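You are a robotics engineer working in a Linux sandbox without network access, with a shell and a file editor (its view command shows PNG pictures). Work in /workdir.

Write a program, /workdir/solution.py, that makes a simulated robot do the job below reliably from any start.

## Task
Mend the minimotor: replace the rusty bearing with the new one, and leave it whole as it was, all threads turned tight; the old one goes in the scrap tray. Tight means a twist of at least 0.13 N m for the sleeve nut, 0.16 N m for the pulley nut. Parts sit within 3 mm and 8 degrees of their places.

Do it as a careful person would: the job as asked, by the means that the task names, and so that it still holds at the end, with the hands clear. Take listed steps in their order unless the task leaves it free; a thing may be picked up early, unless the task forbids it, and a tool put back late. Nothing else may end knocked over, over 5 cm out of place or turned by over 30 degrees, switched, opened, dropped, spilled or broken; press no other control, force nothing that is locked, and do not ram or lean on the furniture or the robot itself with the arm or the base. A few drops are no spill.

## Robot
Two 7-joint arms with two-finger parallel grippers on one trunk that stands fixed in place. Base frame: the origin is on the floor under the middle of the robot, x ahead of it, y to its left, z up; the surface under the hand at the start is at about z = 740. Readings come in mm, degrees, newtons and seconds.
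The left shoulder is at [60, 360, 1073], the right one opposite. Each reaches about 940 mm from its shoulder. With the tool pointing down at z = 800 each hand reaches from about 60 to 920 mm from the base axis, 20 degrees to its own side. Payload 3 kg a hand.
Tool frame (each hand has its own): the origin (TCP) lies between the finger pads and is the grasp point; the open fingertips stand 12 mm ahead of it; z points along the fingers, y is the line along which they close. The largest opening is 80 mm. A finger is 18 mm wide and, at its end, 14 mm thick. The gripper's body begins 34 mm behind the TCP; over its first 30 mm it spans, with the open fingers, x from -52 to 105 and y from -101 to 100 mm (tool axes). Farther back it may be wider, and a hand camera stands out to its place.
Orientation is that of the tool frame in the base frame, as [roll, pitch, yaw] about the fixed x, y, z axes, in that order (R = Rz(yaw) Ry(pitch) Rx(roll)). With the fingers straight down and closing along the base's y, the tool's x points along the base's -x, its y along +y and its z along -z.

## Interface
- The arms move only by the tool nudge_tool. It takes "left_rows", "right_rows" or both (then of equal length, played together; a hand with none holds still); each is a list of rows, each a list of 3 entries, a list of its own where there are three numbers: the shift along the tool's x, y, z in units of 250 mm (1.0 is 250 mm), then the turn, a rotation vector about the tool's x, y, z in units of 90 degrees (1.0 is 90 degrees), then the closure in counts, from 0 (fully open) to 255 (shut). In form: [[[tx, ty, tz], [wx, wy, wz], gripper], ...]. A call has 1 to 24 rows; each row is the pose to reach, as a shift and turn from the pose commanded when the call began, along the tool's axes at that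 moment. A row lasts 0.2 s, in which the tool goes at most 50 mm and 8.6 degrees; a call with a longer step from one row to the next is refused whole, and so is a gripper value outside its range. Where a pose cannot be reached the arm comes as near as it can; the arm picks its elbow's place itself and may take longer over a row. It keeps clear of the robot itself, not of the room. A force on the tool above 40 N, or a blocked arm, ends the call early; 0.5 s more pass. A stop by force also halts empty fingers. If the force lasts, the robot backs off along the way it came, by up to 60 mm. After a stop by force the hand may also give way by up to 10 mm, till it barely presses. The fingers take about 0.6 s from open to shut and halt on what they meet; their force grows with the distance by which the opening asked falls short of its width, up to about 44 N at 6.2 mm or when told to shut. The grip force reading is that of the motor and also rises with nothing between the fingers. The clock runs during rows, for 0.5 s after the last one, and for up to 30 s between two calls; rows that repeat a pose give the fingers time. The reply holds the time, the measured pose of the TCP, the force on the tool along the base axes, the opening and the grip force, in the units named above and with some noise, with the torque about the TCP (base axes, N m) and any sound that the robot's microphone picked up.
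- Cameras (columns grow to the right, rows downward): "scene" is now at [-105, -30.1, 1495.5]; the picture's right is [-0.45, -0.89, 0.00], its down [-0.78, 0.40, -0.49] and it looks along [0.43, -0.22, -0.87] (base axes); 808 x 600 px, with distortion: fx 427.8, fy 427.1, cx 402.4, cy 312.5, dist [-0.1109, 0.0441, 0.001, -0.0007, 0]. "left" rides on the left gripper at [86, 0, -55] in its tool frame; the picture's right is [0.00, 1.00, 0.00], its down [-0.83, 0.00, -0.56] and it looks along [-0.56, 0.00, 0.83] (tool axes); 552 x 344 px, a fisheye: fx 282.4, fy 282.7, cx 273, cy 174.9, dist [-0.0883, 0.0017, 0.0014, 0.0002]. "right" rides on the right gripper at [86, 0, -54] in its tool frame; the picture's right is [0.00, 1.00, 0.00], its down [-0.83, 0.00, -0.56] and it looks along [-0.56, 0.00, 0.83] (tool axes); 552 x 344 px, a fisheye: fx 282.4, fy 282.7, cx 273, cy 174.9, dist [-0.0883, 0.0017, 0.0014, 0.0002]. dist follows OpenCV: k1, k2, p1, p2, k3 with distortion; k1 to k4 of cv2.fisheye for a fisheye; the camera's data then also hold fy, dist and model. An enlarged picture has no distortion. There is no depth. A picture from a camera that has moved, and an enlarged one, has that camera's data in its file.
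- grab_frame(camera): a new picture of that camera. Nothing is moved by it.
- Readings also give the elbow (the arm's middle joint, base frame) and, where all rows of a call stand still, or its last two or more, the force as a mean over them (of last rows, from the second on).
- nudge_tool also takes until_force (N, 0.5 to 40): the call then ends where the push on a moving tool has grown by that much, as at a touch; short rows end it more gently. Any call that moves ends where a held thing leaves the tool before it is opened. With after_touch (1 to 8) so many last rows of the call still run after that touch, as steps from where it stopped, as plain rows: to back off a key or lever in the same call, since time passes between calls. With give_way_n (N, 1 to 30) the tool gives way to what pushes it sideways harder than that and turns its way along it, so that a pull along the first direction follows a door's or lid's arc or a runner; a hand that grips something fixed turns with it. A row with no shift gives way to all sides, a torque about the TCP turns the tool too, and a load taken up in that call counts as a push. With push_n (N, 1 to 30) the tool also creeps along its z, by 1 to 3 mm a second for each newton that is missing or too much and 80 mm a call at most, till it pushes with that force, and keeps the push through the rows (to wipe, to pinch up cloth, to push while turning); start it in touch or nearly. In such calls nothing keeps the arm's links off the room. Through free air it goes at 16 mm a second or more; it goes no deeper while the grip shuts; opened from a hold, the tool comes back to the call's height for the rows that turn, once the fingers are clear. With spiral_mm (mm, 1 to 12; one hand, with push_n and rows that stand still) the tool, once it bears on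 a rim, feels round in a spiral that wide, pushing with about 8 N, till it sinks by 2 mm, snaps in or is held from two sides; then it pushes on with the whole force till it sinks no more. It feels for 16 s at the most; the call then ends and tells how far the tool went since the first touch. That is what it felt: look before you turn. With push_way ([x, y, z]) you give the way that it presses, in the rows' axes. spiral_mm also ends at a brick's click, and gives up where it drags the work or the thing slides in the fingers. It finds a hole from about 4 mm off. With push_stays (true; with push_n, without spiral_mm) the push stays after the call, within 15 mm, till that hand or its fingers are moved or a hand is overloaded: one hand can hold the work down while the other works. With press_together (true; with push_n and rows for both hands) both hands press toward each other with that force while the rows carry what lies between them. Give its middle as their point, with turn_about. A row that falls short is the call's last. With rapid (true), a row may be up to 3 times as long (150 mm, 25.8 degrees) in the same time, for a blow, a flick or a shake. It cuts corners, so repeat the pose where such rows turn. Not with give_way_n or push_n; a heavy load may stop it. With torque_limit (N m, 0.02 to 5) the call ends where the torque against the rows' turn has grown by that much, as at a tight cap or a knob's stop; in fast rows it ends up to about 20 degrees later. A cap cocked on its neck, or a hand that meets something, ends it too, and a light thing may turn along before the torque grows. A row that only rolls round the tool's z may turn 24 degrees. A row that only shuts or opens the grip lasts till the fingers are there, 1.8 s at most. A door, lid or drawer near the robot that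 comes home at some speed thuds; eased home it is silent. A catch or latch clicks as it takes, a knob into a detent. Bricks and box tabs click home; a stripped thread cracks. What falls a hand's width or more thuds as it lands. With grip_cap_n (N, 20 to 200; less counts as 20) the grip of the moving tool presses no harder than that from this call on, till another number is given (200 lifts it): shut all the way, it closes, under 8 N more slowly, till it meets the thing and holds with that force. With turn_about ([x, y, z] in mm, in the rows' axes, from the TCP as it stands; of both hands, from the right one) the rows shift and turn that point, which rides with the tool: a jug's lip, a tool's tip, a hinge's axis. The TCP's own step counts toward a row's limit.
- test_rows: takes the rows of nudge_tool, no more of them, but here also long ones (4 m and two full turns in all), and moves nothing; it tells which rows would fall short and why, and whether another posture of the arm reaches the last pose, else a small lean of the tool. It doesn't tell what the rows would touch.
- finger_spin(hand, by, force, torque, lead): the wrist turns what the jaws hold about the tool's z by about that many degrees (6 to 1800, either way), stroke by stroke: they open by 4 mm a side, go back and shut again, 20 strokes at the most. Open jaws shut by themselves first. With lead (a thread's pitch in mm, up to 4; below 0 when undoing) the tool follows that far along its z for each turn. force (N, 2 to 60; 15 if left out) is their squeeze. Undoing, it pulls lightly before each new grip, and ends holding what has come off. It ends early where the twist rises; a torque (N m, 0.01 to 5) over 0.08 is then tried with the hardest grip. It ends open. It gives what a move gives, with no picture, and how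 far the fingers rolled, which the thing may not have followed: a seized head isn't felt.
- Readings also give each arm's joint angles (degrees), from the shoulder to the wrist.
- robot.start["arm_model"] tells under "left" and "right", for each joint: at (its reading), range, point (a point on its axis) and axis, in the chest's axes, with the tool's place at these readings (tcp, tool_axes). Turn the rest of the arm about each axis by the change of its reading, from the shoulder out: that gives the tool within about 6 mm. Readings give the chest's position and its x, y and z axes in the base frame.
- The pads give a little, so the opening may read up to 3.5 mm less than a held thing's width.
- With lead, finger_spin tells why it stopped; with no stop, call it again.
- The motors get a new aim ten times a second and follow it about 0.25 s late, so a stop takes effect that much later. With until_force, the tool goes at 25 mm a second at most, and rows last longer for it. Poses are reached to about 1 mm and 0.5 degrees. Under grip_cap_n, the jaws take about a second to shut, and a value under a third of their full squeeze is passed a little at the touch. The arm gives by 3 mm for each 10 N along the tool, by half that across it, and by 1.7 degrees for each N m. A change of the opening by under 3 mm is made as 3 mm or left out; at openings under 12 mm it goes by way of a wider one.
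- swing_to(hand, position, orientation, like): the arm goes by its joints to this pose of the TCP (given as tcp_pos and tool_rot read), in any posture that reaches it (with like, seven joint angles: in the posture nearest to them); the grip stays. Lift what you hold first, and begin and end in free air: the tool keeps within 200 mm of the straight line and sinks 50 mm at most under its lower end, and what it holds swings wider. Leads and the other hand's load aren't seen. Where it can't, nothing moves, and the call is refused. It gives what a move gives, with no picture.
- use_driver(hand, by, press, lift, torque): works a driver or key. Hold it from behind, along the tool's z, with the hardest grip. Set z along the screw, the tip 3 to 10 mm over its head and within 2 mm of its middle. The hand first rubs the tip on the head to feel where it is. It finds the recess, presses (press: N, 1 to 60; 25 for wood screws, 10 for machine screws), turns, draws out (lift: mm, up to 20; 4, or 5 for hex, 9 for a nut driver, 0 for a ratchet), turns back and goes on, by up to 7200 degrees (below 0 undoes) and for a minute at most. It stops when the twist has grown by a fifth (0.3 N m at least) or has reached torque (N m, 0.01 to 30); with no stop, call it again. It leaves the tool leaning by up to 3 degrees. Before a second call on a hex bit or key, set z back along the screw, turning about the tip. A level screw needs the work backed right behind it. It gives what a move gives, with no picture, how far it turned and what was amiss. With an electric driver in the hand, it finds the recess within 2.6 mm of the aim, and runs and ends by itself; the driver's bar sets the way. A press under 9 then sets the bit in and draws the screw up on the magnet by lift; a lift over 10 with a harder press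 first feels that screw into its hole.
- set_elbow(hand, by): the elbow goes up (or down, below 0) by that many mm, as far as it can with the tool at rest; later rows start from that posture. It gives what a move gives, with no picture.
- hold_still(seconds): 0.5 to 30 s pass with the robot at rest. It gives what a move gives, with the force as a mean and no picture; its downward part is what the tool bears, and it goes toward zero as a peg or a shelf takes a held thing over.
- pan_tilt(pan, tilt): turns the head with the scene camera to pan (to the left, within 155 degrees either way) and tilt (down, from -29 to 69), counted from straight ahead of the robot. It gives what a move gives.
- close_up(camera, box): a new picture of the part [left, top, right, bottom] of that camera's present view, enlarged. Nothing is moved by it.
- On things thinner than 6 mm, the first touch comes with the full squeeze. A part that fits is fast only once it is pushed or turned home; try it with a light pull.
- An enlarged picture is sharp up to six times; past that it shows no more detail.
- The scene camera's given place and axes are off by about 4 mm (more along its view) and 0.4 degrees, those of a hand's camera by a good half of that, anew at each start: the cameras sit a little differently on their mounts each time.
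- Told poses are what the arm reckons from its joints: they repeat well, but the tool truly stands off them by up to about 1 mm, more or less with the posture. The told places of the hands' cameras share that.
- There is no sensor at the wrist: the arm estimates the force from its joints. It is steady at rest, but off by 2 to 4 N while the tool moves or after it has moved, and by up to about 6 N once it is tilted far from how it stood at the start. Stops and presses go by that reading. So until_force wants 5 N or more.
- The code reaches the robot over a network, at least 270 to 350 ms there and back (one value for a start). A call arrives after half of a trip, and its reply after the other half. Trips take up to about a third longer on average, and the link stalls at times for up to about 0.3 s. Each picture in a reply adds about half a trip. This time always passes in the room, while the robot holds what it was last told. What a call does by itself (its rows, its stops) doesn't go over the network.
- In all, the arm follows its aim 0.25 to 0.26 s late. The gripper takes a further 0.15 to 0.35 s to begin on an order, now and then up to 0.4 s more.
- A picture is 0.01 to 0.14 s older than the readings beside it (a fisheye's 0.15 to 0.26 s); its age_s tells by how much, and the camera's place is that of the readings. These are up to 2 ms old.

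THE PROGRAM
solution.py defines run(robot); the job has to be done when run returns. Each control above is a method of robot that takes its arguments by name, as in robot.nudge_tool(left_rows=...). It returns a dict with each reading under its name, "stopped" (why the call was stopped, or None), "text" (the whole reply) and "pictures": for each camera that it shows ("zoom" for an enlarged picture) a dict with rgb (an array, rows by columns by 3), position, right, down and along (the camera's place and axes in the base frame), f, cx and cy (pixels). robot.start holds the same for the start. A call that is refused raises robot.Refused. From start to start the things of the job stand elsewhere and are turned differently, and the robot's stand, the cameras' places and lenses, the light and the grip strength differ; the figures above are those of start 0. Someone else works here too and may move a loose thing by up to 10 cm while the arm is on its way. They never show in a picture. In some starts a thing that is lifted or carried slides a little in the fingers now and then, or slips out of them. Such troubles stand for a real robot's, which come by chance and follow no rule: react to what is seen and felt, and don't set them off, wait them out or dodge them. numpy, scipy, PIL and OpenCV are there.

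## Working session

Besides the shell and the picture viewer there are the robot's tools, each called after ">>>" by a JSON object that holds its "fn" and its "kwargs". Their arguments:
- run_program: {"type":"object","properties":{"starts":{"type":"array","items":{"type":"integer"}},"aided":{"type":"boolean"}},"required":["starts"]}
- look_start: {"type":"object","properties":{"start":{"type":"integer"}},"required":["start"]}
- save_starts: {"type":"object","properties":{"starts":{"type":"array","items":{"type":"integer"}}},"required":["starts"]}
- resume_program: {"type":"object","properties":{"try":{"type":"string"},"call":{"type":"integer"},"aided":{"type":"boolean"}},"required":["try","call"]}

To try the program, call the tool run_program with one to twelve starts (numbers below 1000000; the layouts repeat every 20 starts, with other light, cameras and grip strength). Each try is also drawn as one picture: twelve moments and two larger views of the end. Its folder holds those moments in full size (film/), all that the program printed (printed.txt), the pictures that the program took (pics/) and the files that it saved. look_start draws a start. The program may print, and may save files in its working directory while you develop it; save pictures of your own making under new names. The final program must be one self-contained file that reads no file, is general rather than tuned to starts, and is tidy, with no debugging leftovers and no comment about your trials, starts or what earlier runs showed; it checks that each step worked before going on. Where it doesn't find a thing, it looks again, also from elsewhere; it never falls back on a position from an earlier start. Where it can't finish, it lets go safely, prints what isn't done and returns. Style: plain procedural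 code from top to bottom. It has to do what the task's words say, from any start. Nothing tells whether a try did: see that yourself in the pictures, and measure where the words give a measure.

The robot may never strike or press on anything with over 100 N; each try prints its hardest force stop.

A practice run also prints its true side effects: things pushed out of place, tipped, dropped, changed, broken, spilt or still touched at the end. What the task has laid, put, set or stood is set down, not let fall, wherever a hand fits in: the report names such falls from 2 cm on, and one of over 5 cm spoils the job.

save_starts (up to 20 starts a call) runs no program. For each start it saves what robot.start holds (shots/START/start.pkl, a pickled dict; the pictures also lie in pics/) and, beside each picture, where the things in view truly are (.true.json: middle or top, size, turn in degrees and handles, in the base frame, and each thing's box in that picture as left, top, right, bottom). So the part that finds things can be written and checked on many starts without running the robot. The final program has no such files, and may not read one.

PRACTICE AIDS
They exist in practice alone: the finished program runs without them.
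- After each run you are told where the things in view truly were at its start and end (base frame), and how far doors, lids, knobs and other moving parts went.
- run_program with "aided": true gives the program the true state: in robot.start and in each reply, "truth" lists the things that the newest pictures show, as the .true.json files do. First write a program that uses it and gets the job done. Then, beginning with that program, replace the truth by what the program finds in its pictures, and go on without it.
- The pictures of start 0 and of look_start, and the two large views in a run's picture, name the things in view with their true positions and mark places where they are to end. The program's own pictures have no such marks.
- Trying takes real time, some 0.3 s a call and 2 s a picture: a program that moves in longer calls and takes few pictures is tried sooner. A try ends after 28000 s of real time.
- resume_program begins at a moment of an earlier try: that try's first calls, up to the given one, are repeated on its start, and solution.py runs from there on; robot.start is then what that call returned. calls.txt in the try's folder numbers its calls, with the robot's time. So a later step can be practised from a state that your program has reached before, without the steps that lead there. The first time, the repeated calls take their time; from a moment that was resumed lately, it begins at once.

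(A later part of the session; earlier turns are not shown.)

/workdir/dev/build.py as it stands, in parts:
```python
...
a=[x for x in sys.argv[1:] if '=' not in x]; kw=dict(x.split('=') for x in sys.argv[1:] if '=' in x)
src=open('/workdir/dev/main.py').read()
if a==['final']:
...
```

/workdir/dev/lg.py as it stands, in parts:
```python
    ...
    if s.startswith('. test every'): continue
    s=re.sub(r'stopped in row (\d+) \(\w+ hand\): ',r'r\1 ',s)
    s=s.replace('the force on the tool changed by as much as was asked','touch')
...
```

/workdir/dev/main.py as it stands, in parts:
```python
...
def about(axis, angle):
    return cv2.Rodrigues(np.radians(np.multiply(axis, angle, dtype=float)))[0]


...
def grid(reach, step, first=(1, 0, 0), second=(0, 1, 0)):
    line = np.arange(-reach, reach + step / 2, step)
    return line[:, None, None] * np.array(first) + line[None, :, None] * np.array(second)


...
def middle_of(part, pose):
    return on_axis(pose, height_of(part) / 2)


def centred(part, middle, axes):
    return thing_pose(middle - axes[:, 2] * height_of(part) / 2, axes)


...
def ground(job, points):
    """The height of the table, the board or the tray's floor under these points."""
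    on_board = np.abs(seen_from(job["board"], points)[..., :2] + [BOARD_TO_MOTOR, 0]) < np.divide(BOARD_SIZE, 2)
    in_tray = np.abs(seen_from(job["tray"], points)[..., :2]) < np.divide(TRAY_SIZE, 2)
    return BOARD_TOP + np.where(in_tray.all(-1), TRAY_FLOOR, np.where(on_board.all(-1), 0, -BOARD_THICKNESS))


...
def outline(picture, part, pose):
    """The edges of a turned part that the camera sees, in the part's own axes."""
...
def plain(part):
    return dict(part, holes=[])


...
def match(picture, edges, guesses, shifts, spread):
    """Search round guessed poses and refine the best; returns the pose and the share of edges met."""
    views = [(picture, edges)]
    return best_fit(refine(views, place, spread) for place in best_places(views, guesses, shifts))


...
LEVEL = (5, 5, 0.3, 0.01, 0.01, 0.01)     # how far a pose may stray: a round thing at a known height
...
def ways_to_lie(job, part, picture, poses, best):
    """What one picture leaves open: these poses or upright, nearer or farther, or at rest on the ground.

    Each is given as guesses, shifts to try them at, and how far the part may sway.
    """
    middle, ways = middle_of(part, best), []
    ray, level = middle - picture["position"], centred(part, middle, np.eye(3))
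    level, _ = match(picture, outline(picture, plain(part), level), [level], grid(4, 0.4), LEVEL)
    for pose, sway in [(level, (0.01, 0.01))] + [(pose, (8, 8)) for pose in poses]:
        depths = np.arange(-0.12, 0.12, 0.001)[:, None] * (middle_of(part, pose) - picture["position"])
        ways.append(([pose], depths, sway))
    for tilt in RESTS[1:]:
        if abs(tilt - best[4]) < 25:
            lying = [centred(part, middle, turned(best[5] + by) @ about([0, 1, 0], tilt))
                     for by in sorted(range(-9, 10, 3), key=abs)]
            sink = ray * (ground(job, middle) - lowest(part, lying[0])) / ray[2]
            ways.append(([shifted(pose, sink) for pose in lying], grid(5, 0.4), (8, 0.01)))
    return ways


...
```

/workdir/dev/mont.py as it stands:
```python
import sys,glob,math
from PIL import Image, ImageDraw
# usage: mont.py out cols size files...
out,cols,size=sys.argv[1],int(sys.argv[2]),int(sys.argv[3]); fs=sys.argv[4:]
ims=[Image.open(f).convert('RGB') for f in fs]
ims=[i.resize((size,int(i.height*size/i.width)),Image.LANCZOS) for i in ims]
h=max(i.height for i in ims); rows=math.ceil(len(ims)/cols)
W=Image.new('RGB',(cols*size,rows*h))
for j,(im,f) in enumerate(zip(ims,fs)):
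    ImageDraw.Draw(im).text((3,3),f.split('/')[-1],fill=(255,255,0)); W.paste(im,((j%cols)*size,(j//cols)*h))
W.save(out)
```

```bash
cd /workdir; python3 dev/lg.py 034_start40 104 900 0 | grep -v "test " | cut -c1-190 | head -150
```

```text
112 241.1 m027 measure_grip met 0.76 pose [479.57 234. 773.05 -0.08 1.49 160.08] off [-0.63 -0.41 0.32 0. 1.49 17.05]
118 250.1 m028 sight met 0.61 pose [480.66 234.87 756.78 0.02 0. -124.06] off [0.26 0.81 -0.22 -0. 0. -124.06]
118 250.1 ===== 4 take off the left sleeve nut
123 258.6 m029 sight met 0.51 pose [454.62 39.61 869.17 -0.08 0. -113.3] off [0.03 0.02 0.14 0. 0. -113.3]
142 345.1 m030 sight_motor met 0.53 pose [454.33 -5.04 757.03 0.2 0. -163.05] off [-0.11 0.19 -0. 0.2 0. -163.05]
145 348.1 . l 4r [454.5 39.0 979.7] [-179.8 0.1 150.0] F [-0.1 0.9 -1.7] M [-0.09] w 0.0 g 28.7 STOP r4 the held thing left the tool
145 348.1 ! set_down Lost the left sleeve nut slipped out
145 348.1 ! park Lost the left sleeve nut slipped out
145 348.1 PRINT the left sleeve nut slipped out; trying again
151 355.9 view m031 slant 0 rel [0. 0. 150.] []
154 361.0 view m032 slant 28 rel [0.35 -45.53 139.15] []
154 361.0 SIGHTING s032 left sleeve nut credit 0.05 pose [466.55 -49.29 922.72 -18.85 98.29 150.21] middle [452.81 -41.42 920.41]
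157 364.6 view m033 slant 28 rel [-66.1 -103.76 144.27] []
157 364.6 SIGHTING s033 left sleeve nut credit 0.08 pose [385.43 -124.29 883.24 16.94 34.9 77.53] middle [387.4 -115.35 896.36]
160 370.4 view m034 slant 28 rel [-16.59 33.13 142.01] []
160 370.4 SIGHTING s034 left sleeve nut credit 0.19 pose [438. 26.95 868.57 -0. 0. 0.] middle [438. 26.95 884.57]
163 373.9 view m035 slant 28 rel [-0.4 0.97 150.57] []
163 373.9 SIGHTING s035 left sleeve nut credit 0.00 pose [456.3 -3.21 886.81 0. 0. 0.] middle [456.3 -3.21 902.81]
166 377.9 view m036 slant 0 rel [0. 0. 120.] []
169 383.9 view m037 slant 28 rel [-0.24 -0.55 107.67] []
169 383.9 SIGHTING s037 left sleeve nut credit 0.00 pose [454.05 -4.8 855.59 -0. 0. 0.] middle [454.05 -4.8 871.59]
172 387.3 view m038 slant 28 rel [0.49 -50.03 123.37] []
172 387.3 SIGHTING s038 left sleeve nut credit 0.00 pose [454.58 -50.05 869.71 -0. 0. 0.] middle [454.58 -50.05 885.71]
175 393.2 view m039 slant 28 rel [-18.26 36.3 124.53] []
175 393.2 SIGHTING s039 left sleeve nut credit 0.19 pose [438.1 27.24 868.68 0. 0. 0.] middle [438.1 27.24 884.68]
178 397.2 view m040 slant 0 rel [0. 0. 175.] []
181 403.2 view m041 slant 28 rel [-56.24 -87.17 169.54] []
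181 403.2 SIGHTING s041 left sleeve nut credit 0.09 pose [400.98 -87.03 939.51 -85.55 153.12 -117.31] middle [397.66 -93.46 925.24]
184 408.9 view m042 slant 28 rel [-22.89 19.52 172.7] []
184 408.9 SIGHTING s042 left sleeve nut credit 0.07 pose [425.29 9.4 903.14 -149.81 9.44 -24.91] middle [427.67 8.29 918.92]
187 412.7 view m043 slant 28 rel [-18.2 141.24 170.05] []
187 412.7 SIGHTING s043 left sleeve nut credit 0.06 pose [426.69 138.38 917.59 174.05 49.29 -51.58] middle [434.23 128.87 928.02]
190 419.1 view m044 slant 28 rel [25.17 -12.74 168.73] []
190 419.1 SIGHTING s044 left sleeve nut credit 0.09 pose [479.79 -18.41 890.55 -0. 0. 0.] middle [479.79 -18.41 906.55]
193 423.2 view m045 slant 0 rel [-69.9 70.1 0.] []
196 427.0 view m046 slant 0 rel [70.1 69.9 0.] []
199 431.5 view m047 slant 28 rel [51.19 35.82 -0.24] []
199 431.5 SIGHTING s047 left sleeve nut credit 0.00 pose [505.52 35.95 762.56 -0. 0. 0.] middle [505.52 35.95 778.56]
202 435.3 view m048 slant 28 rel [28.96 37.95 -7.47] []
202 435.3 SIGHTING s048 left sleeve nut credit 0.00 pose [480.09 31.59 757. 0. 0. 0.] middle [480.09 31.59 773.]
205 439.5 view m049 slant 28 rel [49.62 9.3 6.72] []
205 439.5 SIGHTING s049 left sleeve nut credit 0.00 pose [509.06 9.31 776.29 -0. 0. 0.] middle [509.06 9.31 792.29]
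208 444.6 view m050 slant 28 rel [-1.11 15.56 8.69] []
208 444.6 SIGHTING s050 left sleeve nut credit 0.00 pose [457.24 16.45 765.91 0. 0. 0.] middle [457.24 16.45 781.91]
211 449.1 view m051 slant 0 rel [-70.1 -69.9 0.] []
214 455.6 view m052 slant 28 rel [-29.35 -39. -5.81] []
214 455.6 SIGHTING s052 left sleeve nut credit 0.00 pose [419.84 -43.68 757. -0. 0. 0.] middle [419.84 -43.68 773.]
217 460.2 view m053 slant 0 rel [69.9 -70.1 0.] []
221 464.2 view m054 slant 28 rel [37.66 -44.5 -4.26] []
221 464.2 SIGHTING s054 left sleeve nut credit 0.16 pose [504.64 -45.63 790.17 36.83 88.43 -136.17] middle [493.1 -56.71 790.61]
226 468.3 view m055 slant 28 rel [34.1 -28.61 2.85] []
226 468.3 SIGHTING s055 left sleeve nut credit 0.00 pose [489.56 -40.11 770.71 0. 0. 0.] middle [489.56 -40.11 786.71]
229 471.7 view m056 slant 28 rel [29.35 -35.72 -0.82] []
229 471.7 SIGHTING s056 left sleeve nut credit 0.00 pose [491.06 -43.41 764.57 0. 0. 0.] middle [491.06 -43.41 780.57]
239 483.2 view m057 slant 28 rel [51.54 -0.16 -8.78] []
239 483.2 SIGHTING s057 left sleeve nut credit 0.00 pose [507.92 -12.34 757. 0. 0. 0.] middle [507.92 -12.34 773.]
242 487.6 view m058 slant 0 rel [-69.71 210.1 0.] []
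245 491.7 view m059 slant 28 rel [-34.19 282.53 -4.76] []
245 491.7 SIGHTING s059 left sleeve nut credit 0.00 pose [422.43 272.14 757. 0. 0. 0.] middle [422.43 272.14 773.]
248 495.5 view m060 slant 28 rel [-58.12 278.39 -0.18] []
248 495.5 SIGHTING s060 left sleeve nut credit 0.00 pose [401.43 269.95 757. 0. 0. 0.] middle [401.43 269.95 773.]
251 500.5 view m061 slant 0 rel [70.29 209.9 0.] []
254 504.2 view m062 slant 0 rel [170.1 69.76 0.] []
257 507.9 view m063 slant 28 rel [215.53 15.6 0.81] []
257 507.9 SIGHTING s063 left sleeve nut credit 0.14 pose [648.65 11.88 746.64 164.67 79.29 -6.43] middle [664.27 10.12 749.62]
260 511.1 view m064 slant 28 rel [222.31 22.69 -1.53] []
260 511.1 SIGHTING s064 left sleeve nut credit 0.14 pose [680.99 37.74 748.68 92.88 81.36 -97.57] middle [678.91 22.06 751.08]
263 514.3 view m065 slant 28 rel [222.44 14.35 0.25] []
263 514.3 SIGHTING s065 left sleeve nut credit 0.11 pose [675.2 17.69 744.4 99.13 81.7 -89.71] middle [675.28 1.86 746.71]
266 519.9 view m066 slant 0 rel [-189.9 70.26 0.] []
272 525.6 view m067 slant 0 rel [-70.29 -209.9 0.] []
278 533.9 m068 sight met 0.14 pose [433.96 31.05 868.55 0. 0. 31.73] off [-4.04 4.1 -0.02 0. 0. 31.73]
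283 540.2 view m069 slant 0 rel [0. 0. 150.] []
286 546.2 view m070 slant 28 rel [0.09 -45.23 140.16] []
286 546.2 SIGHTING s070 left sleeve nut credit 0.03 pose [465.95 -49.42 925.43 -22.86 102.94 146.97] middle [452.87 -40.92 921.85]
289 550.0 view m071 slant 28 rel [-66.4 -102.44 150.59] []
289 550.0 SIGHTING s071 left sleeve nut credit 0.08 pose [393.39 -100.92 921.92 -104.15 148.87 -127.44] middle [388.36 -107.48 908.22]
292 555.9 view m072 slant 28 rel [-0.41 1.11 150.76] []
292 555.9 SIGHTING s072 left sleeve nut credit 0.00 pose [455.49 -4.44 868.23 0. 0. 0.] middle [455.49 -4.44 884.23]
295 559.9 view m073 slant 0 rel [0. 0. 120.] []
298 566.1 view m074 slant 28 rel [0.52 -50.23 122.56] []
298 566.1 SIGHTING s074 left sleeve nut credit 0.00 pose [454.46 -50.07 869.53 -0. 0. 0.] middle [454.46 -50.07 885.53]
301 569.5 view m075 slant 28 rel [-0.24 -0.48 107.48] []
301 569.5 SIGHTING s075 left sleeve nut credit 0.00 pose [454.88 -5.47 855.71 0. 0. 0.] middle [454.88 -5.47 871.71]
304 575.7 view m076 slant 28 rel [-18.81 37.64 118.26] []
304 575.7 SIGHTING s076 left sleeve nut credit 0.20 pose [438. 27.06 868.59 -0. 0. 0.] middle [438. 27.06 884.59]
307 579.6 view m077 slant 0 rel [0. 0. 175.] []
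310 585.2 view m078 slant 28 rel [-56.79 -87.97 166.4] []
310 585.2 SIGHTING s078 left sleeve nut credit 0.08 pose [399.34 -94.64 896.01 -0. 0. 0.] middle [399.34 -94.64 912.01]
313 588.7 view m079 slant 28 rel [-25.93 -13.12 166.88] []
313 588.7 SIGHTING s079 left sleeve nut credit 0.20 pose [428.04 -18.8 887.75 -0. 0. 0.] middle [428.04 -18.8 903.75]
321 598.3 view m080 slant 28 rel [27.85 0.2 171.51] []
321 598.3 SIGHTING s080 left sleeve nut credit 0.07 pose [481.25 -5.4 908.1 0. 0. 0.] middle [481.25 -5.4 924.1]
324 602.5 view m081 slant 28 rel [-17.89 140.74 170.71] []
324 602.5 SIGHTING s081 left sleeve nut credit 0.07 pose [438.7 119.46 945.1 -21.04 134.52 94.] middle [437.91 130.84 933.88]
327 606.7 view m082 slant 0 rel [-69.9 70.1 0.] []
330 610.5 view m083 slant 28 rel [-29.08 37.6 -4.63] []
330 610.5 SIGHTING s083 left sleeve nut credit 0.00 pose [426.51 33.3 763.5 -0. 0. 0.] middle [426.51 33.3 779.5]
333 615.0 view m084 slant 0 rel [70.1 69.9 0.] []
336 618.9 view m085 slant 28 rel [-0.47 13.81 9.63] []
336 618.9 SIGHTING s085 left sleeve nut credit 0.00 pose [462.4 9.21 763.19 -0. 0. 0.] middle [462.4 9.21 779.19]
339 623.3 view m086 slant 28 rel [47.65 40.37 1.37] []
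339 623.3 SIGHTING s086 left sleeve nut credit 0.00 pose [505.83 39.08 757. 0. 0. 0.] middle [505.83 39.08 773.]
342 626.7 view m087 slant 28 rel [30.84 38.63 -2.44] []
342 626.7 SIGHTING s087 left sleeve nut credit 0.00 pose [481.32 31.69 757. -0. 0. 0.] middle [481.32 31.69 773.]
345 631.7 view m088 slant 28 rel [17.08 -5.22 7.31] []
345 631.7 SIGHTING s088 left sleeve nut credit 0.00 pose [469.32 -11.03 757. 0. 0. 0.] middle [469.32 -11.03 773.]
348 636.1 view m089 slant 0 rel [-70.1 -69.9 0.] []
353 641.0 view m090 slant 28 rel [-30.51 -38.61 -4.39] []
353 641.0 SIGHTING s090 left sleeve nut credit 0.00 pose [425.08 -40.32 757. -0. 0. 0.] middle [425.08 -40.32 773.]
356 645.5 view m091 slant 0 rel [69.9 -70.1 0.] []
359 649.0 view m092 slant 28 rel [32.95 -29.2 4.4] []
359 649.0 SIGHTING s092 left sleeve nut credit 0.00 pose [485.74 -37.76 757. -0. 0. 0.] middle [485.74 -37.76 773.]
362 652.2 view m093 slant 28 rel [36.61 -44.81 -2.14] []
362 652.2 SIGHTING s093 left sleeve nut credit 0.00 pose [493.56 -52.89 757. -0. 0. 0.] middle [493.56 -52.89 773.]
365 656.5 view m094 slant 28 rel [50.64 -3.66 2.93] []
365 656.5 SIGHTING s094 left sleeve nut credit 0.00 pose [503.89 -7.91 757. 0. 0. 0.] middle [503.89 -7.91 773.]
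368 661.3 view m095 slant 28 rel [-2.61 -13.08 4.11] []
368 661.3 SIGHTING s095 left sleeve nut credit 0.00 pose [456.21 -24.28 757. -0. 0. 0.] middle [456.21 -24.28 773.]
375 668.3 view m096 slant 0 rel [-69.71 210.1 0.] []
378 673.2 view m097 slant 28 rel [-28.47 281.07 9.51] []
378 673.2 SIGHTING s097 left sleeve nut credit 0.00 pose [422.31 271.87 757. 0. 0. 0.] middle [422.31 271.87 773.]
381 676.7 view m098 slant 28 rel [-45.97 276.23 -4.36] []
381 676.7 SIGHTING s098 left sleeve nut credit 0.00 pose [410.91 268.53 757. 0. 0. 0.] middle [410.91 268.53 773.]
384 681.3 view m099 slant 0 rel [70.29 209.9 0.] []
389 691.5 view m100 slant 0 rel [170.1 69.76 0.] []
392 695.5 view m101 slant 28 rel [229.56 13.83 1.44] []
392 695.5 SIGHTING s101 left sleeve nut credit 0.13 pose [698.91 5.66 746.99 172.63 79.01 173.2] middle [683.32 7.52 750.04]
395 701.0 view m102 slant 0 rel [-189.9 70.26 0.] []
403 707.5 view m103 slant 0 rel [-70.29 -209.9 0.] []
409 715.8 m104 sight met 0.18 pose [440.64 30.46 868.59 -0. 0. -122.15] off [2.64 3.39 -0. -0. 0. -122.15]
412 722.4 ! take Lost the fingers missed the left sleeve nut
412 722.4 PRINT the fingers missed the left sleeve nut; trying again
419 731.0 m105 sight met 0.16 pose [433.43 29.76 868.59 -0. 0. -104.43] off [-4.57 2.7 0. 0. 0. -104.43]
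424 737.4 view m106 slant 0 rel [0. 0. 150.] []
427 742.6 view m107 slant 28 rel [0.39 -45.59 141.72] []
427 742.6 SIGHTING s107 left sleeve nut credit 0.07 pose [455.51 -76.94 785.9 101.94 177.17 -168.06] middle [454.73 -77.1 769.92]
430 746.3 view m108 slant 28 rel [-64.42 -103.05 150.18] []
430 746.3 SIGHTING s108 left sleeve nut credit 0.08 pose [389.2 -106.7 909.31 -112.99 147.48 -116.11] middle [385.41 -114.42 895.82]
433 752.1 view m109 slant 28 rel [-0.41 0.85 150.72] []
433 752.1 SIGHTING s109 left sleeve nut credit 0.00 pose [455.56 -2.12 889.64 0. 0. 0.] middle [455.56 -2.12 905.64]
436 756.2 view m110 slant 0 rel [0. 0. 120.] []
439 762.3 view m111 slant 28 rel [-0.34 -0.64 107.44] []
439 762.3 SIGHTING s111 left sleeve nut credit 0.00 pose [454.65 -5.89 858.26 0. 0. 0.] middle [454.65 -5.89 874.26]
442 765.6 view m112 slant 28 rel [0.59 -50.28 122.89] []
442 765.6 SIGHTING s112 left sleeve nut credit 0.00 pose [454.59 -50.13 869.76 -0. 0. 0.] middle [454.59 -50.13 885.76]
445 771.6 view m113 slant 28 rel [-19.17 37.49 117.24] []
445 771.6 SIGHTING s113 left sleeve nut credit 0.21 pose [438.05 26.94 868.45 -0. 0. 0.] middle [438.05 26.94 884.45]
448 775.4 view m114 slant 0 rel [0. 0. 175.] []
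451 781.5 view m115 slant 28 rel [-55.71 -87.43 169.81] []
```

```bash
cd /workdir; d=runs/034_start40; python3 dev/mont.py view/a.png 3 560 $d/s039_036.jpg $d/s039_039.jpg $d/m068.jpg $d/m104.jpg $d/m029.jpg $d/m039.jpg; python3 dev/lg.py 034_start40 404 422 1 | grep -v "test " | cut -c1-190;  python3 dev/lg.py 034_start40 500 900 0 | grep -v "test \|view m\|credit 0.[01]" | cut -c1-190 | tail -30
```

```text
406 711.2 . l 1r [374.1 -253.7 987.0] [179.8 -33.9 75.2] F [-0.5 2.7 -0.4] M [0.01] w 29.7 g 0.0
407 714.3 . l 10r [437.7 27.6 987.1] [-179.8 -0.1 120.0] F [-0.1 -1.3 -0.1] M [-0.1] w 29.7 g 0.1
408 715.8 . l 3r [438.8 27.2 938.9] [-179.9 -0.1 119.9] F [0.2 -1.3 1.2] M [0.03] w 29.7 g 0.1
409 715.8 m104 sight met 0.18 pose [440.64 30.46 868.59 -0. 0. -122.15] off [2.64 3.39 -0. -0. 0. -122.15]
410 717.7 . l 2r [437.6 27.5 929.0] [-179.9 -0.1 119.9] F [0.9 -0.6 2.3] M [0.03] w 29.7 g 0.1
411 720.6 . l 10r {uf: 8} [437.9 26.4 904.5] [179.7 0.1 119.9] F [0.0 -0.8 0.6] M [0.2] w 29.7 g 0.0
412 722.4 . l 1r [438.0 26.4 904.4] [179.7 0.1 119.9] F [0.0 -0.9 0.6] M [0.21] w 10.6 g 37.3
412 722.4 ! take Lost the fingers missed the left sleeve nut
412 722.4 PRINT the fingers missed the left sleeve nut; trying again
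413 723.9 . l 1r [437.9 26.4 904.5] [179.7 0.1 119.9] F [-0.1 -0.8 0.8] M [0.2] w 29.7 g 0.1
414 725.6 . l 4r [438.6 26.6 939.0] [-179.9 -0.1 119.9] F [-0.6 -1.3 -2.4] M [-0.1] w 29.7 g 0.1
414 725.6 > take left sleeve nut
414 725.6 > choose_grip left sleeve nut
416 727.6 . l 3r [438.1 26.5 987.3] [-179.9 -0.1 119.9] F [0.2 -1.1 -1.4] M [-0.01] w 29.7 g 0.1
417 729.5 . l 5r [438.4 26.8 987.1] [-179.9 -0.1 150.1] F [0.0 -0.8 -0.8] M [0.05] w 29.7 g 0.0
418 731.0 . l 3r [438.6 27.8 938.7] [-179.9 -0.2 150.0] F [-0.2 -1.0 0.2] M [0.01] w 29.7 g 0.0
419 731.0 m105 sight met 0.16 pose [433.43 29.76 868.59 -0. 0. -104.43] off [-4.57 2.7 0. 0. 0. -104.43]
419 731.0 > search left sleeve nut
421 733.4 . l 3r [437.6 27.8 987.1] [179.8 0.2 150.0] F [-0.2 -1.8 -0.8] M [-0.12] w 29.7 g 0.1
422 735.5 . l 6r [489.4 -26.5 986.7] [-179.9 -34.0 149.8] F [0.3 -1.1 -1.8] M [0.07] w 29.7 g 0.0
534 902.1 m139 sight met 0.19 pose [433.49 29.79 868.47 -0. 0. -62.96] off [-4.56 2.85 0.02 0. 0. -62.96]
537 908.6 ! take Lost the fingers missed the left sleeve nut
537 908.6 PRINT the fingers missed the left sleeve nut; trying again
671 1101.3 m178 sight met 0.16 pose [437.75 26.77 868.61 0. 0. -151.84] off [0.06 0.12 0.03 -0. 0. -151.84]
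821 1315.8 ! drag_out Trouble there is no room for the hand at the left sleeve nut
821 1315.8 ! go_over Trouble there is no room for the hand at the left sleeve nut
821 1315.8 ! take Trouble there is no room for the hand at the left sleeve nut
821 1315.8 ! handle Trouble there is no room for the hand at the left sleeve nut
821 1315.8 PRINT Stopped: there is no room for the hand at the left sleeve nut. Not done: take off the left sleeve nut take off the right sleeve nut take off the end shield look at the rusty
824 1326.6 END
```

View /workdir/view/a.png

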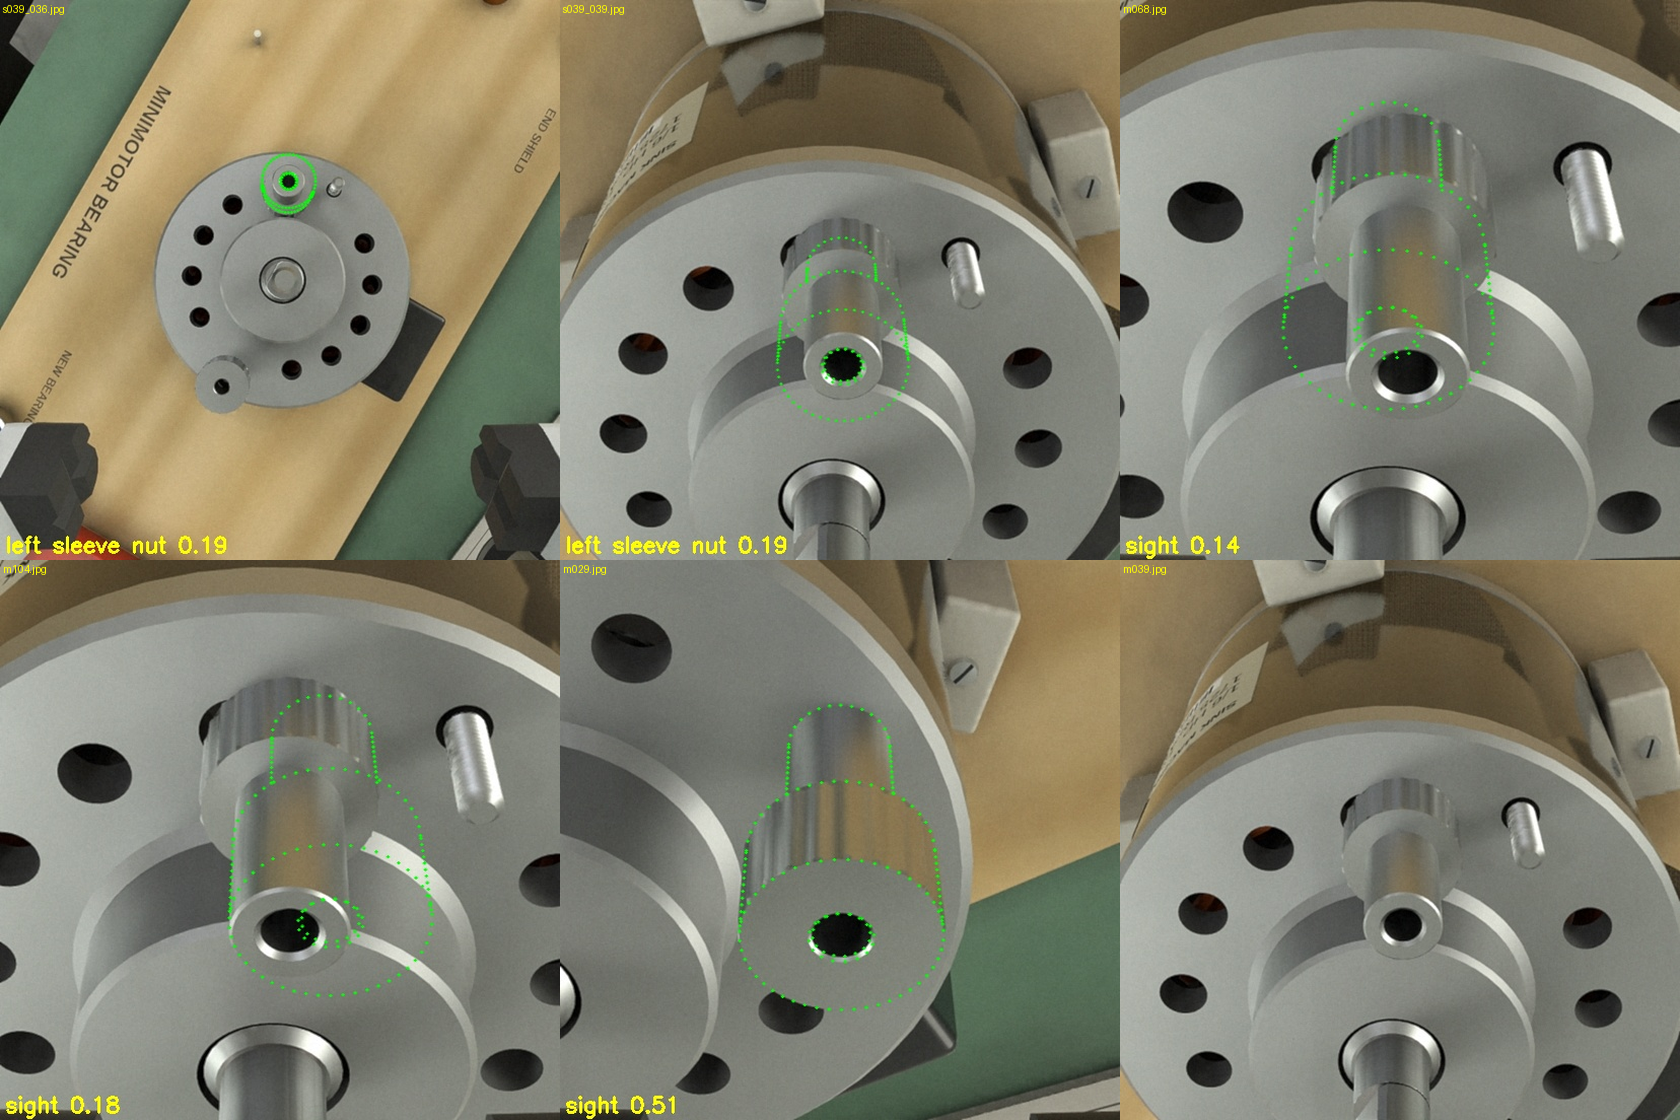

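```bash
cd /workdir; for r in runs/034_start* runs/032_start*; do grep -H "left the tool\|slipped out; \|missed the\|met something\|jams\|stand where" $r/log.txt | grep -v "! " | sed -e 's/.*start\([0-9]*\).log.txt:/\1/' -e 's/F \[[^]]*\] M \[[^]]*\]//' -e 's/j7.*E \[[^]]*\]//' -e 's/stopped in row/r/' -e 's/; the commanded.*//' -e 's/  */ /g' | cut -c1-170; done | grep -v "^34 " | head -70
```

```text
40 145 348.1 . l 4r [454.5, 39.0, 979.7] [-179.8, 0.1, 150.0] w 0.0 g 28.7 STOP r 4 (left hand): the held thing left the tool
40 145 348.1 PRINT the left sleeve nut slipped out; trying again
40 412 722.4 PRINT the fingers missed the left sleeve nut; trying again
40 537 908.6 PRINT the fingers missed the left sleeve nut; trying again
41 112 231.2 . l 14r [524.0, 212.9, 961.1] [180.0, 0.1, 90.0] w 0.0 g 29.8 STOP r 10 (left hand): the held thing left the tool
41 112 231.2 PRINT the collar slipped out; trying again
42 284 641.1 . l 10r [559.4, 146.4, 866.6] [-180.0, -41.9, -120.0] w 0.0 g 27.4 STOP r 4 (left hand): the held thing left the tool
42 284 641.1 PRINT the end shield slipped out; trying again
42 400 883.8 . l 10r [474.0, 202.2, 903.8] [180.0, 0.0, 150.3] w 0.0 g 28.4 STOP r 6 (left hand): the held thing left the tool
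42 400 883.8 PRINT the left sleeve nut slipped out; trying again
44 319 697.0 PRINT the fingers missed the right sleeve nut; trying again
51 486 1043.7 . l 16r [442.4, 211.4, 976.7] [179.8, 0.0, 179.6] w 0.0 g 26.0 STOP r 9 (left hand): the held thing left the tool
51 486 1043.7 PRINT the pulley slipped out; trying again
51 511 1081.1 . l 11r [484.5, 255.8, 850.7] [179.7, -0.1, 133.7] w 0.0 g 26.8 STOP r 8 (left hand): the held thing left the tool
51 511 1081.1 PRINT the pulley slipped out; trying again
53 398 847.7 . l 3r {'until_force': 15} [425.2, 400.2, 806.7] [179.9, 0.0, 150.1] w 0.0 g 35.3 STOP r 3 (left hand): the held thing left the tool
53 398 847.7 PRINT the left sleeve nut slipped out; trying again
53 467 1004.1 . l 10r [479.6, 436.4, 953.5] [179.8, -0.1, 90.0] w 0.0 g 35.4 STOP r 9 (left hand): the held thing left the tool
53 467 1004.1 PRINT the collar slipped out; trying again
53 532 1109.6 . l 10r [556.0, 446.0, 903.2] [179.7, 0.1, -150.2] w 0.0 g 35.5 STOP r 7 (left hand): the held thing left the tool
53 532 1109.6 PRINT the pulley nut slipped out; trying again
53 651 1290.5 . l 10r [469.6, 356.1, 841.3] [180.0, 0.0, -150.2] w 0.0 g 35.2 STOP r 3 (left hand): the held thing left the tool
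53 651 1290.5 PRINT the pulley nut slipped out; trying again
25 145 342.3 . l 10r [524.4, 301.6, 896.8] [-179.9, -0.1, 149.9] w 0.0 g 30.4 STOP r 5 (left hand): the held thing left the tool
25 145 342.3 PRINT the left sleeve nut slipped out; trying again
25 219 513.2 . l 12r {'until_force': 15} [555.1, 97.7, 943.3] [-179.9, -41.9, -119.8] w 39.6 g 0.1 STOP r 12 (left hand): the held thing left the tool
25 219 513.2 PRINT the end shield slipped out; trying again
28 332 690.2 . l 10r [420.0, 139.8, 919.0] [179.8, 0.0, 150.0] w 0.0 g 34.4 STOP r 6 (left hand): the held thing left the tool
28 332 690.2 PRINT the right sleeve nut slipped out; trying again
31 221 536.6 . r 5r {'until_force': 15} [453.6, 96.5, 906.8] [179.8, -41.6, 120.3] w 20.5 g 0.0 STOP r 5 (right hand): the held thing left the tool
31 221 536.6 PRINT the rusty bearing slipped out; trying again
36 296 633.8 . l 10r [509.6, 245.2, 900.9] [-179.7, -42.0, -120.5] w 18.8 g 0.2 STOP r 6 (left hand): the held thing left the tool
36 296 633.8 PRINT the end shield slipped out; trying again
36 341 717.1 . l 10r [418.0, 239.8, 880.9] [179.8, 0.3, 150.3] w 0.0 g 28.2 STOP r 4 (left hand): the held thing left the tool
36 341 717.1 PRINT the right sleeve nut slipped out; trying again
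```

```bash
cd /workdir; n=$(grep "missed the" runs/034_start44/log.txt | head -1 | awk '{print $1}'); python3 dev/lg.py 034_start44 $((n-24)) $((n+14)) 1 | grep -v "test " | cut -c1-170; python3 dev/lg.py 034_start37 520 546 1 | cut -c1-150 | grep "torque\|sight"; python3 dev/lg.py 034_start37 44 75 1 | cut -c1-150 | tail -22
```

```text
295 650.0 . l 2r [509.1 345.7 813.9] [-180.0 -42.0 -119.9] F [1.3 -2.5 -1.6] M [-0.19] w 60.8 g 0.1
296 652.9 . l 10r {uf: 8} [509.1 345.1 789.4] [-180.0 -42.0 -119.9] F [1.5 -2.3 -1.5] M [-0.12] w 60.8 g 0.1
297 654.8 . l 1r [509.1 345.3 789.4] [-180.0 -42.0 -119.9] F [1.5 -2.1 -1.6] M [-0.14] w 49.7 g 45.1
298 656.8 . l 5r {uf: 30} [509.0 344.9 794.4] [-180.0 -42.0 -119.9] F [1.5 -3.0 -6.0] M [-0.31] w 49.7 g 44.9
299 658.3 . l 3r {uf: 15} [509.1 345.4 802.4] [-180.0 -42.0 -119.9] F [0.6 -1.6 -6.4] M [-0.29] w 49.7 g 44.9
299 658.3 > fit end shield
300 661.2 . l 10r [509.1 345.8 976.4] [-180.0 -42.0 -119.9] F [1.9 -1.5 -5.1] M [-0.31] w 49.7 g 45.1
301 663.9 . l 9r [454.4 195.6 984.8] [-180.0 -42.0 -119.9] F [0.8 -0.9 -4.8] M [-0.15] w 49.7 g 45.0
302 663.9 m055 measure_grip met 0.45 pose [454.13 196.01 952.39 0.1 0.25 138.6] off [-0.38 0.22 -0.11 -0.02 0.25 258.5]
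302 663.9 m056 measure_grip met 0.44 pose [454.15 195.99 952.34 0.1 0.34 139.83] off [-0.36 0.2 -0.17 -0.02 0.34 259.73]
303 666.5 . l 3r [454.7 195.2 957.8] [-180.0 -41.9 -119.9] F [0.4 -1.9 -4.7] M [-0.23] w 49.7 g 45.3
304 666.5 m057 measure_grip met 0.43 pose [454.45 195.54 925.56 0.09 0.45 152.73] off [-0. -0.12 0.17 -0.01 0.2 -8.71]
304 666.5 m058 measure_grip met 0.44 pose [454.45 195.53 925.54 0.1 0.46 149.64] off [-0.01 -0.12 0.15 -0. 0.21 -11.8]
305 669.1 . l 3r [454.1 196.0 945.3] [-180.0 -42.0 -119.9] F [0.9 -2.9 -2.5] M [-0.26] w 49.7 g 44.7
306 674.0 . l 20r {uf: 6} [454.8 195.5 905.9] [-180.0 -42.0 -119.9] F [0.1 -1.8 -3.9] M [-0.07] w 49.7 g 45.7
307 677.3 . l 13r {uf: 6} [454.6 195.6 886.8] [-179.9 -42.0 -119.7] F [1.1 -1.6 -2.4] M [-0.12] w 49.7 g 45.4 STOP r12 touch
308 678.8 . l 1r [454.5 195.6 886.9] [-179.9 -42.0 -119.7] F [0.9 -1.9 -1.6] M [-0.17] w 60.8 g 0.1
309 680.5 . l 4r [454.2 195.9 922.2] [180.0 -42.0 -119.7] F [2.2 -2.1 -2.6] M [-0.4] w 60.8 g 0.0
310 680.5 m059 sight met 0.33 pose [453.94 196.5 854.94 0.16 0. -89.37] off [-0.42 0.64 -0. 0. 0. -89.37]
310 680.5 m060 with_turn met 0.55 pose [453.95 196.29 854.97 0.29 0. -135.36] off [0.01 -0.21 0.03 0.12 0. -135.36]
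310 680.5 ===== 12 put back the right sleeve nut
310 680.5 > take right sleeve nut
310 680.5 > choose_grip right sleeve nut
312 683.4 . l 1r [454.2 195.8 922.1] [180.0 -42.0 -119.7] F [2.1 -2.1 -2.6] M [-0.4] w 28.7 g 0.2
313 684.9 . l 3r [454.1 195.7 987.2] [-179.9 -41.9 -119.7] F [2.3 -1.8 -1.9] M [-0.28] w 28.7 g 0.1
314 688.6 . l 14r [419.1 340.3 987.4] [179.8 -0.4 149.9] F [0.0 -0.2 -1.5] M [0.12] w 28.7 g 0.1
315 690.7 . l 6r [418.9 341.2 827.3] [-180.0 0.2 150.0] F [-0.3 -1.2 -1.5] M [0.08] w 28.7 g 0.1
316 690.7 m061 sight met 0.62 pose [419.33 340.76 756.9 -0.05 0. -137.14] off [0.34 -0.25 -0.1 0. 0. -137.14]
317 692.6 . l 2r [419.1 340.3 817.7] [-180.0 0.2 150.0] F [-0.3 -1.4 -0.1] M [0.14] w 28.7 g 0.1
318 695.5 . l 10r {uf: 8} [419.4 340.8 792.5] [-180.0 0.2 150.0] F [-0.6 -1.2 -0.4] M [0.06] w 28.7 g 0.0
319 697.0 . l 1r [419.5 340.8 792.6] [-179.7 -0.2 150.0] F [-0.4 -1.5 -0.8] M [0.07] w 0.0 g 34.3
319 697.0 ! take Lost the fingers missed the right sleeve nut
319 697.0 PRINT the fingers missed the right sleeve nut; trying again
320 698.5 . l 1r [419.5 340.8 792.6] [-179.7 -0.2 150.0] F [-0.3 -1.5 -0.9] M [0.08] w 29.0 g 0.1
321 700.2 . l 4r [419.5 340.9 827.2] [179.6 -0.1 150.0] F [0.5 -0.1 -1.3] M [0.05] w 29.0 g 0.1
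321 700.2 > take right sleeve nut
321 700.2 > choose_grip right sleeve nut
323 702.7 . l 6r [419.2 341.4 987.2] [-179.9 0.1 150.0] F [-0.3 -0.4 -1.0] M [0.09] w 29.0 g 0.1
324 704.3 . l 3r [419.3 340.3 986.9] [-179.9 0.1 135.3] F [-0.5 -0.2 -0.4] M [0.1] w 29.0 g 0.1
325 706.3 . l 6r [419.4 341.2 827.3] [-179.9 0.1 135.4] F [-0.8 -0.2 -0.3] M [-0.04] w 29.0 g 0.0
326 706.3 m062 sight met 0.01 pose [420.01 336.88 757. -0.05 0. 134.95] off [0.68 -3.88 -0. 0. 0. 134.95]
326 706.3 > search right sleeve nut
328 709.5 . l 6r [419.6 340.9 987.1] [-179.9 0.1 135.4] F [0.4 -0.2 -1.3] M [-0.08] w 29.0 g 0.0
329 711.5 . l 6r [447.3 311.8 987.1] [179.7 -34.3 135.0] F [-1.1 -1.7 -0.4] M [-0.14] w 29.0 g 0.1
330 713.2 . l 1r [447.2 311.9 986.9] [179.7 -34.3 134.9] F [-1.2 -1.6 -0.4] M [-0.14] w 79.9 g 0.1
331 713.2 view m063 slant 0 rel [-35.21 145.64 0.] []
333 717.2 . l 7r [405.2 473.9 986.6] [-179.9 -5.9 104.8] F [1.1 -1.6 -1.0] M [-0.06] w 79.9 g 0.1
521 1136.7 . l 6r {'torque_limit': 0.2} [454.0 94.1 939.0] [179.9 -0.4 163.6] F [-4.9 4.0 0.9] M [-0.14] w 27.0 g 43.6
525 1144.0 . l 6r {'torque_limit': 0.2} [454.7 93.8 939.1] [-180.0 0.1 163.5] F [-0.2 2.7 0.2] M [0.07] w 26.6 g 43.7
529 1150.1 . l 6r {'torque_limit': 0.2} [454.4 93.4 938.0] [179.8 -0.2 -149.9] F [-1.2 0.0 -0.2] M [0.1] w 26.8 g 44.2 STOP r2 the torque grew by the 
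534 1157.0 . l 6r {'torque_limit': 0.2} [454.8 93.8 939.1] [179.9 -0.1 -149.8] F [-1.1 0.3 -0.4] M [-0.15] w 26.6 g 43.9 STOP r2 the torque grew by th
539 1163.8 . l 6r {'torque_limit': 0.2} [454.4 93.2 939.0] [-180.0 -0.2 -149.5] F [-1.2 0.1 0.0] M [-0.06] w 26.6 g 44.1 STOP r2 the torque grew by th
543 1168.6 m087 sight met 0.76 pose [454.8 93.22 923.93 1.55 0. 37.64] off [0.38 0.09 -0.02 -0. 0. 37.64]
56 135.9 . l 22r [454.8 94.3 945.3] [180.0 -0.3 -30.6] F [0.2 0.1 -0.1] M [-0.07] w 37.6 g 0.0
57 142.0 . l 22r [454.8 93.9 946.2] [-180.0 -0.1 -30.6] F [-0.9 1.4 0.0] M [0.01] w 37.5 g 0.1
58 148.1 . l 22r [454.7 94.1 946.9] [-180.0 -0.2 -30.4] F [-2.1 -0.1 0.5] M [-0.02] w 37.6 g 0.0
59 151.1 . l 10r [455.1 94.5 947.5] [-179.9 0.3 -149.9] F [-0.7 -0.3 -0.4] M [0.0] w 37.6 g 0.0
60 152.3 . l 2r [455.0 94.3 946.4] [179.9 -0.1 -149.6] F [-0.9 -0.9 1.0] M [-0.02] w 37.6 g 0.0
61 154.0 . l 1r [455.0 94.3 946.4] [179.8 -0.1 -149.6] F [-1.0 -0.7 1.0] M [-0.03] w 26.6 g 44.0
62 156.1 . l 6r {uf: 6} [454.8 94.4 954.1] [-179.8 -0.3 -150.0] F [-0.2 0.4 -1.0] M [-0.04] w 26.6 g 43.8
63 157.5 . l 3r {uf: 15} [454.8 94.8 961.8] [-179.8 -0.3 -150.0] F [-1.4 -0.6 -1.7] M [-0.06] w 26.6 g 43.7
64 157.5 m020 sight_motor met 0.62 pose [454.54 94. 756.97 0.08 0. 75.74] off [-0.21 -0.31 -0. -0. 0. 75.74]
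64 157.5 > park pulley nut
66 157.5 > set_down pulley nut [554.51 344.54 771.43 30.09 0.1]
67 162.9 . l 15r [554.4 345.1 960.3] [179.9 -0.1 -149.6] F [-1.6 -0.5 -0.3] M [0.19] w 26.6 g 43.9
68 165.8 . l 10r [555.0 344.1 788.1] [-180.0 0.2 -150.1] F [0.2 0.7 -0.2] M [0.06] w 26.6 g 44.3
69 165.8 m021 measure_grip met 0.74 pose [555.23 344.02 773.14 -0.41 0.42 172.07] off [0.3 -0.04 -0.53 -0. 0.12 322.17]
71 168.0 . l 2r [554.1 344.1 784.3] [-180.0 0.2 -150.1] F [-0.5 0.1 0.4] M [0.12] w 26.6 g 44.0
72 171.2 . l 12r {uf: 6} [554.3 344.9 771.8] [179.8 -0.2 -150.1] F [-1.6 0.7 0.3] M [0.04] w 26.6 g 44.0
73 172.7 . l 1r [554.2 344.9 771.8] [179.8 -0.2 -150.1] F [-1.6 0.5 1.0] M [0.03] w 37.5 g 0.0
74 174.4 . l 4r [554.0 345.4 806.4] [-179.8 -0.3 -149.8] F [-0.2 0.3 -0.8] M [-0.1] w 37.5 g 0.1
75 174.4 m022 sight met 0.73 pose [553.94 344.56 756.61 -0.41 0. 28.4] off [-0.47 -0.27 -0.39 0. 0. 28.4]
75 174.4 ===== 2 take off the pulley
75 174.4 > take pulley
75 174.4 > choose_grip pulley
```

```bash
cd /workdir; python3 - <<'EOF'
p='/workdir/dev/main.py'; s=open(p).read()
def rep(a,b,n=1):
    global s
    assert s.count(a)==n,(a,s.count(a))
    s=s.replace(a,b)
rep('''    """What one picture leaves open: these poses or upright, nearer or farther, or at rest on the ground.''',
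    '''    """What one picture leaves open: these poses or level either way up, nearer or farther, or at rest on the ground.''')
rep('''    middle, ways = middle_of(part, best), []
    ray, level = middle - picture["position"], centred(part, middle, np.eye(3))
    level, _ = match(picture, outline(picture, plain(part), level), [level], grid(4, 0.4), LEVEL)
    for pose, sway in [(level, (0.01, 0.01))] + [(pose, (8, 8)) for pose in poses]:
''','''    middle, ways = middle_of(part, best), []
    ray, levels = middle - picture["position"], []
    for tilt in (0,) if "two_faced" in part else (0, 180):
        level = centred(part, middle, about([0, 1, 0], tilt))
        levels.append(match(picture, outline(picture, plain(part), level), [level], grid(4, 0.4), LEVEL)[0])
    for pose, sway in [(pose, (0.01, 0.01)) for pose in levels] + [(pose, (8, 8)) for pose in poses]:
''')
open(p,'w').write(s)
EOF
cat dev/sv1.py; cat dev/ev.py | head -70
```

```text
# sv1.py name... : overlay + all fits of those groups -> view/a.png
from sv import *
ims=[]; c0=M.credit
for name in sys.argv[1:]:
    run,m=name.split('/'); files=[g for g in groups(run) if g[0].endswith(m+'.pkl')][0]; rec=[]
    def credit(job,part,pictures,pose,agreed):
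        c=c0(job,part,pictures,pose,agreed); rec.append((c,agreed,pose,pictures)); return c
    M.credit=credit
    ds,job,part,out,asked=replay(files); T=truths(ds)
    err=lambda p:min([np.linalg.norm(c-M.middle_of(part,p)) for c in T],default=99)
    near=sorted([r for r in rec if err(r[2])<12],key=lambda r:-r[0]-r[1]/100); seen=set(); txt=[]
    for c,a,p,_ in near:
        k=(round(p[4]/3),round(c,1))
        if k not in seen: seen.add(k); txt.append(f'c{c:.2f} a{a:.2f} t{p[4]:.0f} e{err(p):.1f} low{M.lowest(part,p)-757:.1f}')
    print(name,part['name'],(M.middle_of(part,near[0][2])-job['board'][:3]).round(),' | '.join(txt[:5]))
    for pic in near[0][3]:
        im=overlay(pic,M.outline(pic,part,near[0][2]),near[0][2]); u,v=M.project(pic,M.middle_of(part,near[0][2])); h=pic['f']*(M.size_of(part)+12)/np.linalg.norm(near[0][2][:3]-pic['position'])
        ims.append(cv2.warpAffine(im,np.array([[150/h,0,150-u*150/h],[0,150/h,150-v*150/h]]),(300,300),flags=cv2.INTER_CUBIC))
cv2.imwrite('/workdir/view/a.png',np.vstack([np.hstack(ims[0::2]),np.hstack(ims[1::2])]))
# ev.py MODE [k=v ...] : evaluate sightings on recorded groups (MODE: hard | easy | false), half = 0/1
from sv import *
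import os
kw=dict(a.split('=') for a in sys.argv[2:]); mode=sys.argv[1]
IDX='/tmp/ev_idx.pkl'
if not os.path.exists(IDX) or mode=='index':
    idx=[]
    for files in groups('0[23][019]_start*'):
        try: ds=[pickle.load(open(f,'rb')) for f in files]
        except Exception: continue
        if 'ats' not in ds[0] or not ds[0].get('truth'): continue
        key=ds[0]['part'].replace('left ','').replace('right ','')
        known=[M.middle_of(M.make_parts()[n],a) for n,a in ds[0]['ats'].items() if a is not None and n!=ds[0]['part']]
        T=[x for d in ds for x in (d['truth'] or []) if 'centre' in x and x['name'].endswith(key) and min([np.linalg.norm(k-x['centre']) for k in known],default=99)>6]
        x=min(T,key=lambda x:np.linalg.norm(np.array(x['centre'][:2])-ds[0]['point'][:2]),default=None)
        near=x is not None and any(np.linalg.norm(np.array(x['centre'][:2])-d['point'][:2])<15 for d in ds[1:])
        inview=x is not None and np.linalg.norm(np.array(x['centre'][:2])-ds[0]['point'][:2])<80
        kind=('hard' if 5<x.get('tilt',0)<175 or x.get('tilt',0)>=175 and 'bearing' not in key and key!='collar' else 'easy') if near else 'missed' if inview else 'false' if len(ds)>1 else 'none'
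        idx.append((kind,files,x,ds[0]['part']))
    pickle.dump(idx,open(IDX,'wb'))
idx=pickle.load(open(IDX,'rb'))
if mode=='index':
    import collections; print(collections.Counter((k,p.split()[-1] if 'sleeve' not in p else 'sleeve') for k,_,_,p in idx)); sys.exit()
if 'patch' in kw: exec(open(kw['patch']).read(),M.__dict__)
for k,v in kw.items():
    if k.isupper(): setattr(M,k,eval(v))
sel=[g for g in idx if g[0]==mode and re.search(kw.get('part',''),g[3])][::int(kw.get('every',1))]
if 'half' in kw: sel=sel[int(kw['half'])::2]
for kind,files,x,name in sel:
    ds,job,part,out,asked=replay(files)
    err=lambda p:np.linalg.norm(x['centre']-M.middle_of(part,p)) if x else 999
    good=max([(m,err(p),p[4]) for p,m in out if err(p)<6],default=(0,99,0)); bad=max([m for p,m in out if err(p)>=6],default=0)
    print(f"{files[0][15:-4].replace('start',''):14s} {name.replace('left ','').replace('right ',''):13s} tilt {x.get('tilt',0) if x else -1:3d} -> {good[2]:3.0f} c {good[0]:.2f} e {good[1]:.1f} bad {bad:.2f}",*[f"[{m:.2f} t{p[4]:.0f} {(M.middle_of(part,p)-job['board'][:3]).round()} low {M.lowest(part,p)-M.ground(job,p[:3]):.0f}]" for p,m in out if err(p)>=6 and m>0.14],flush=True)
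```

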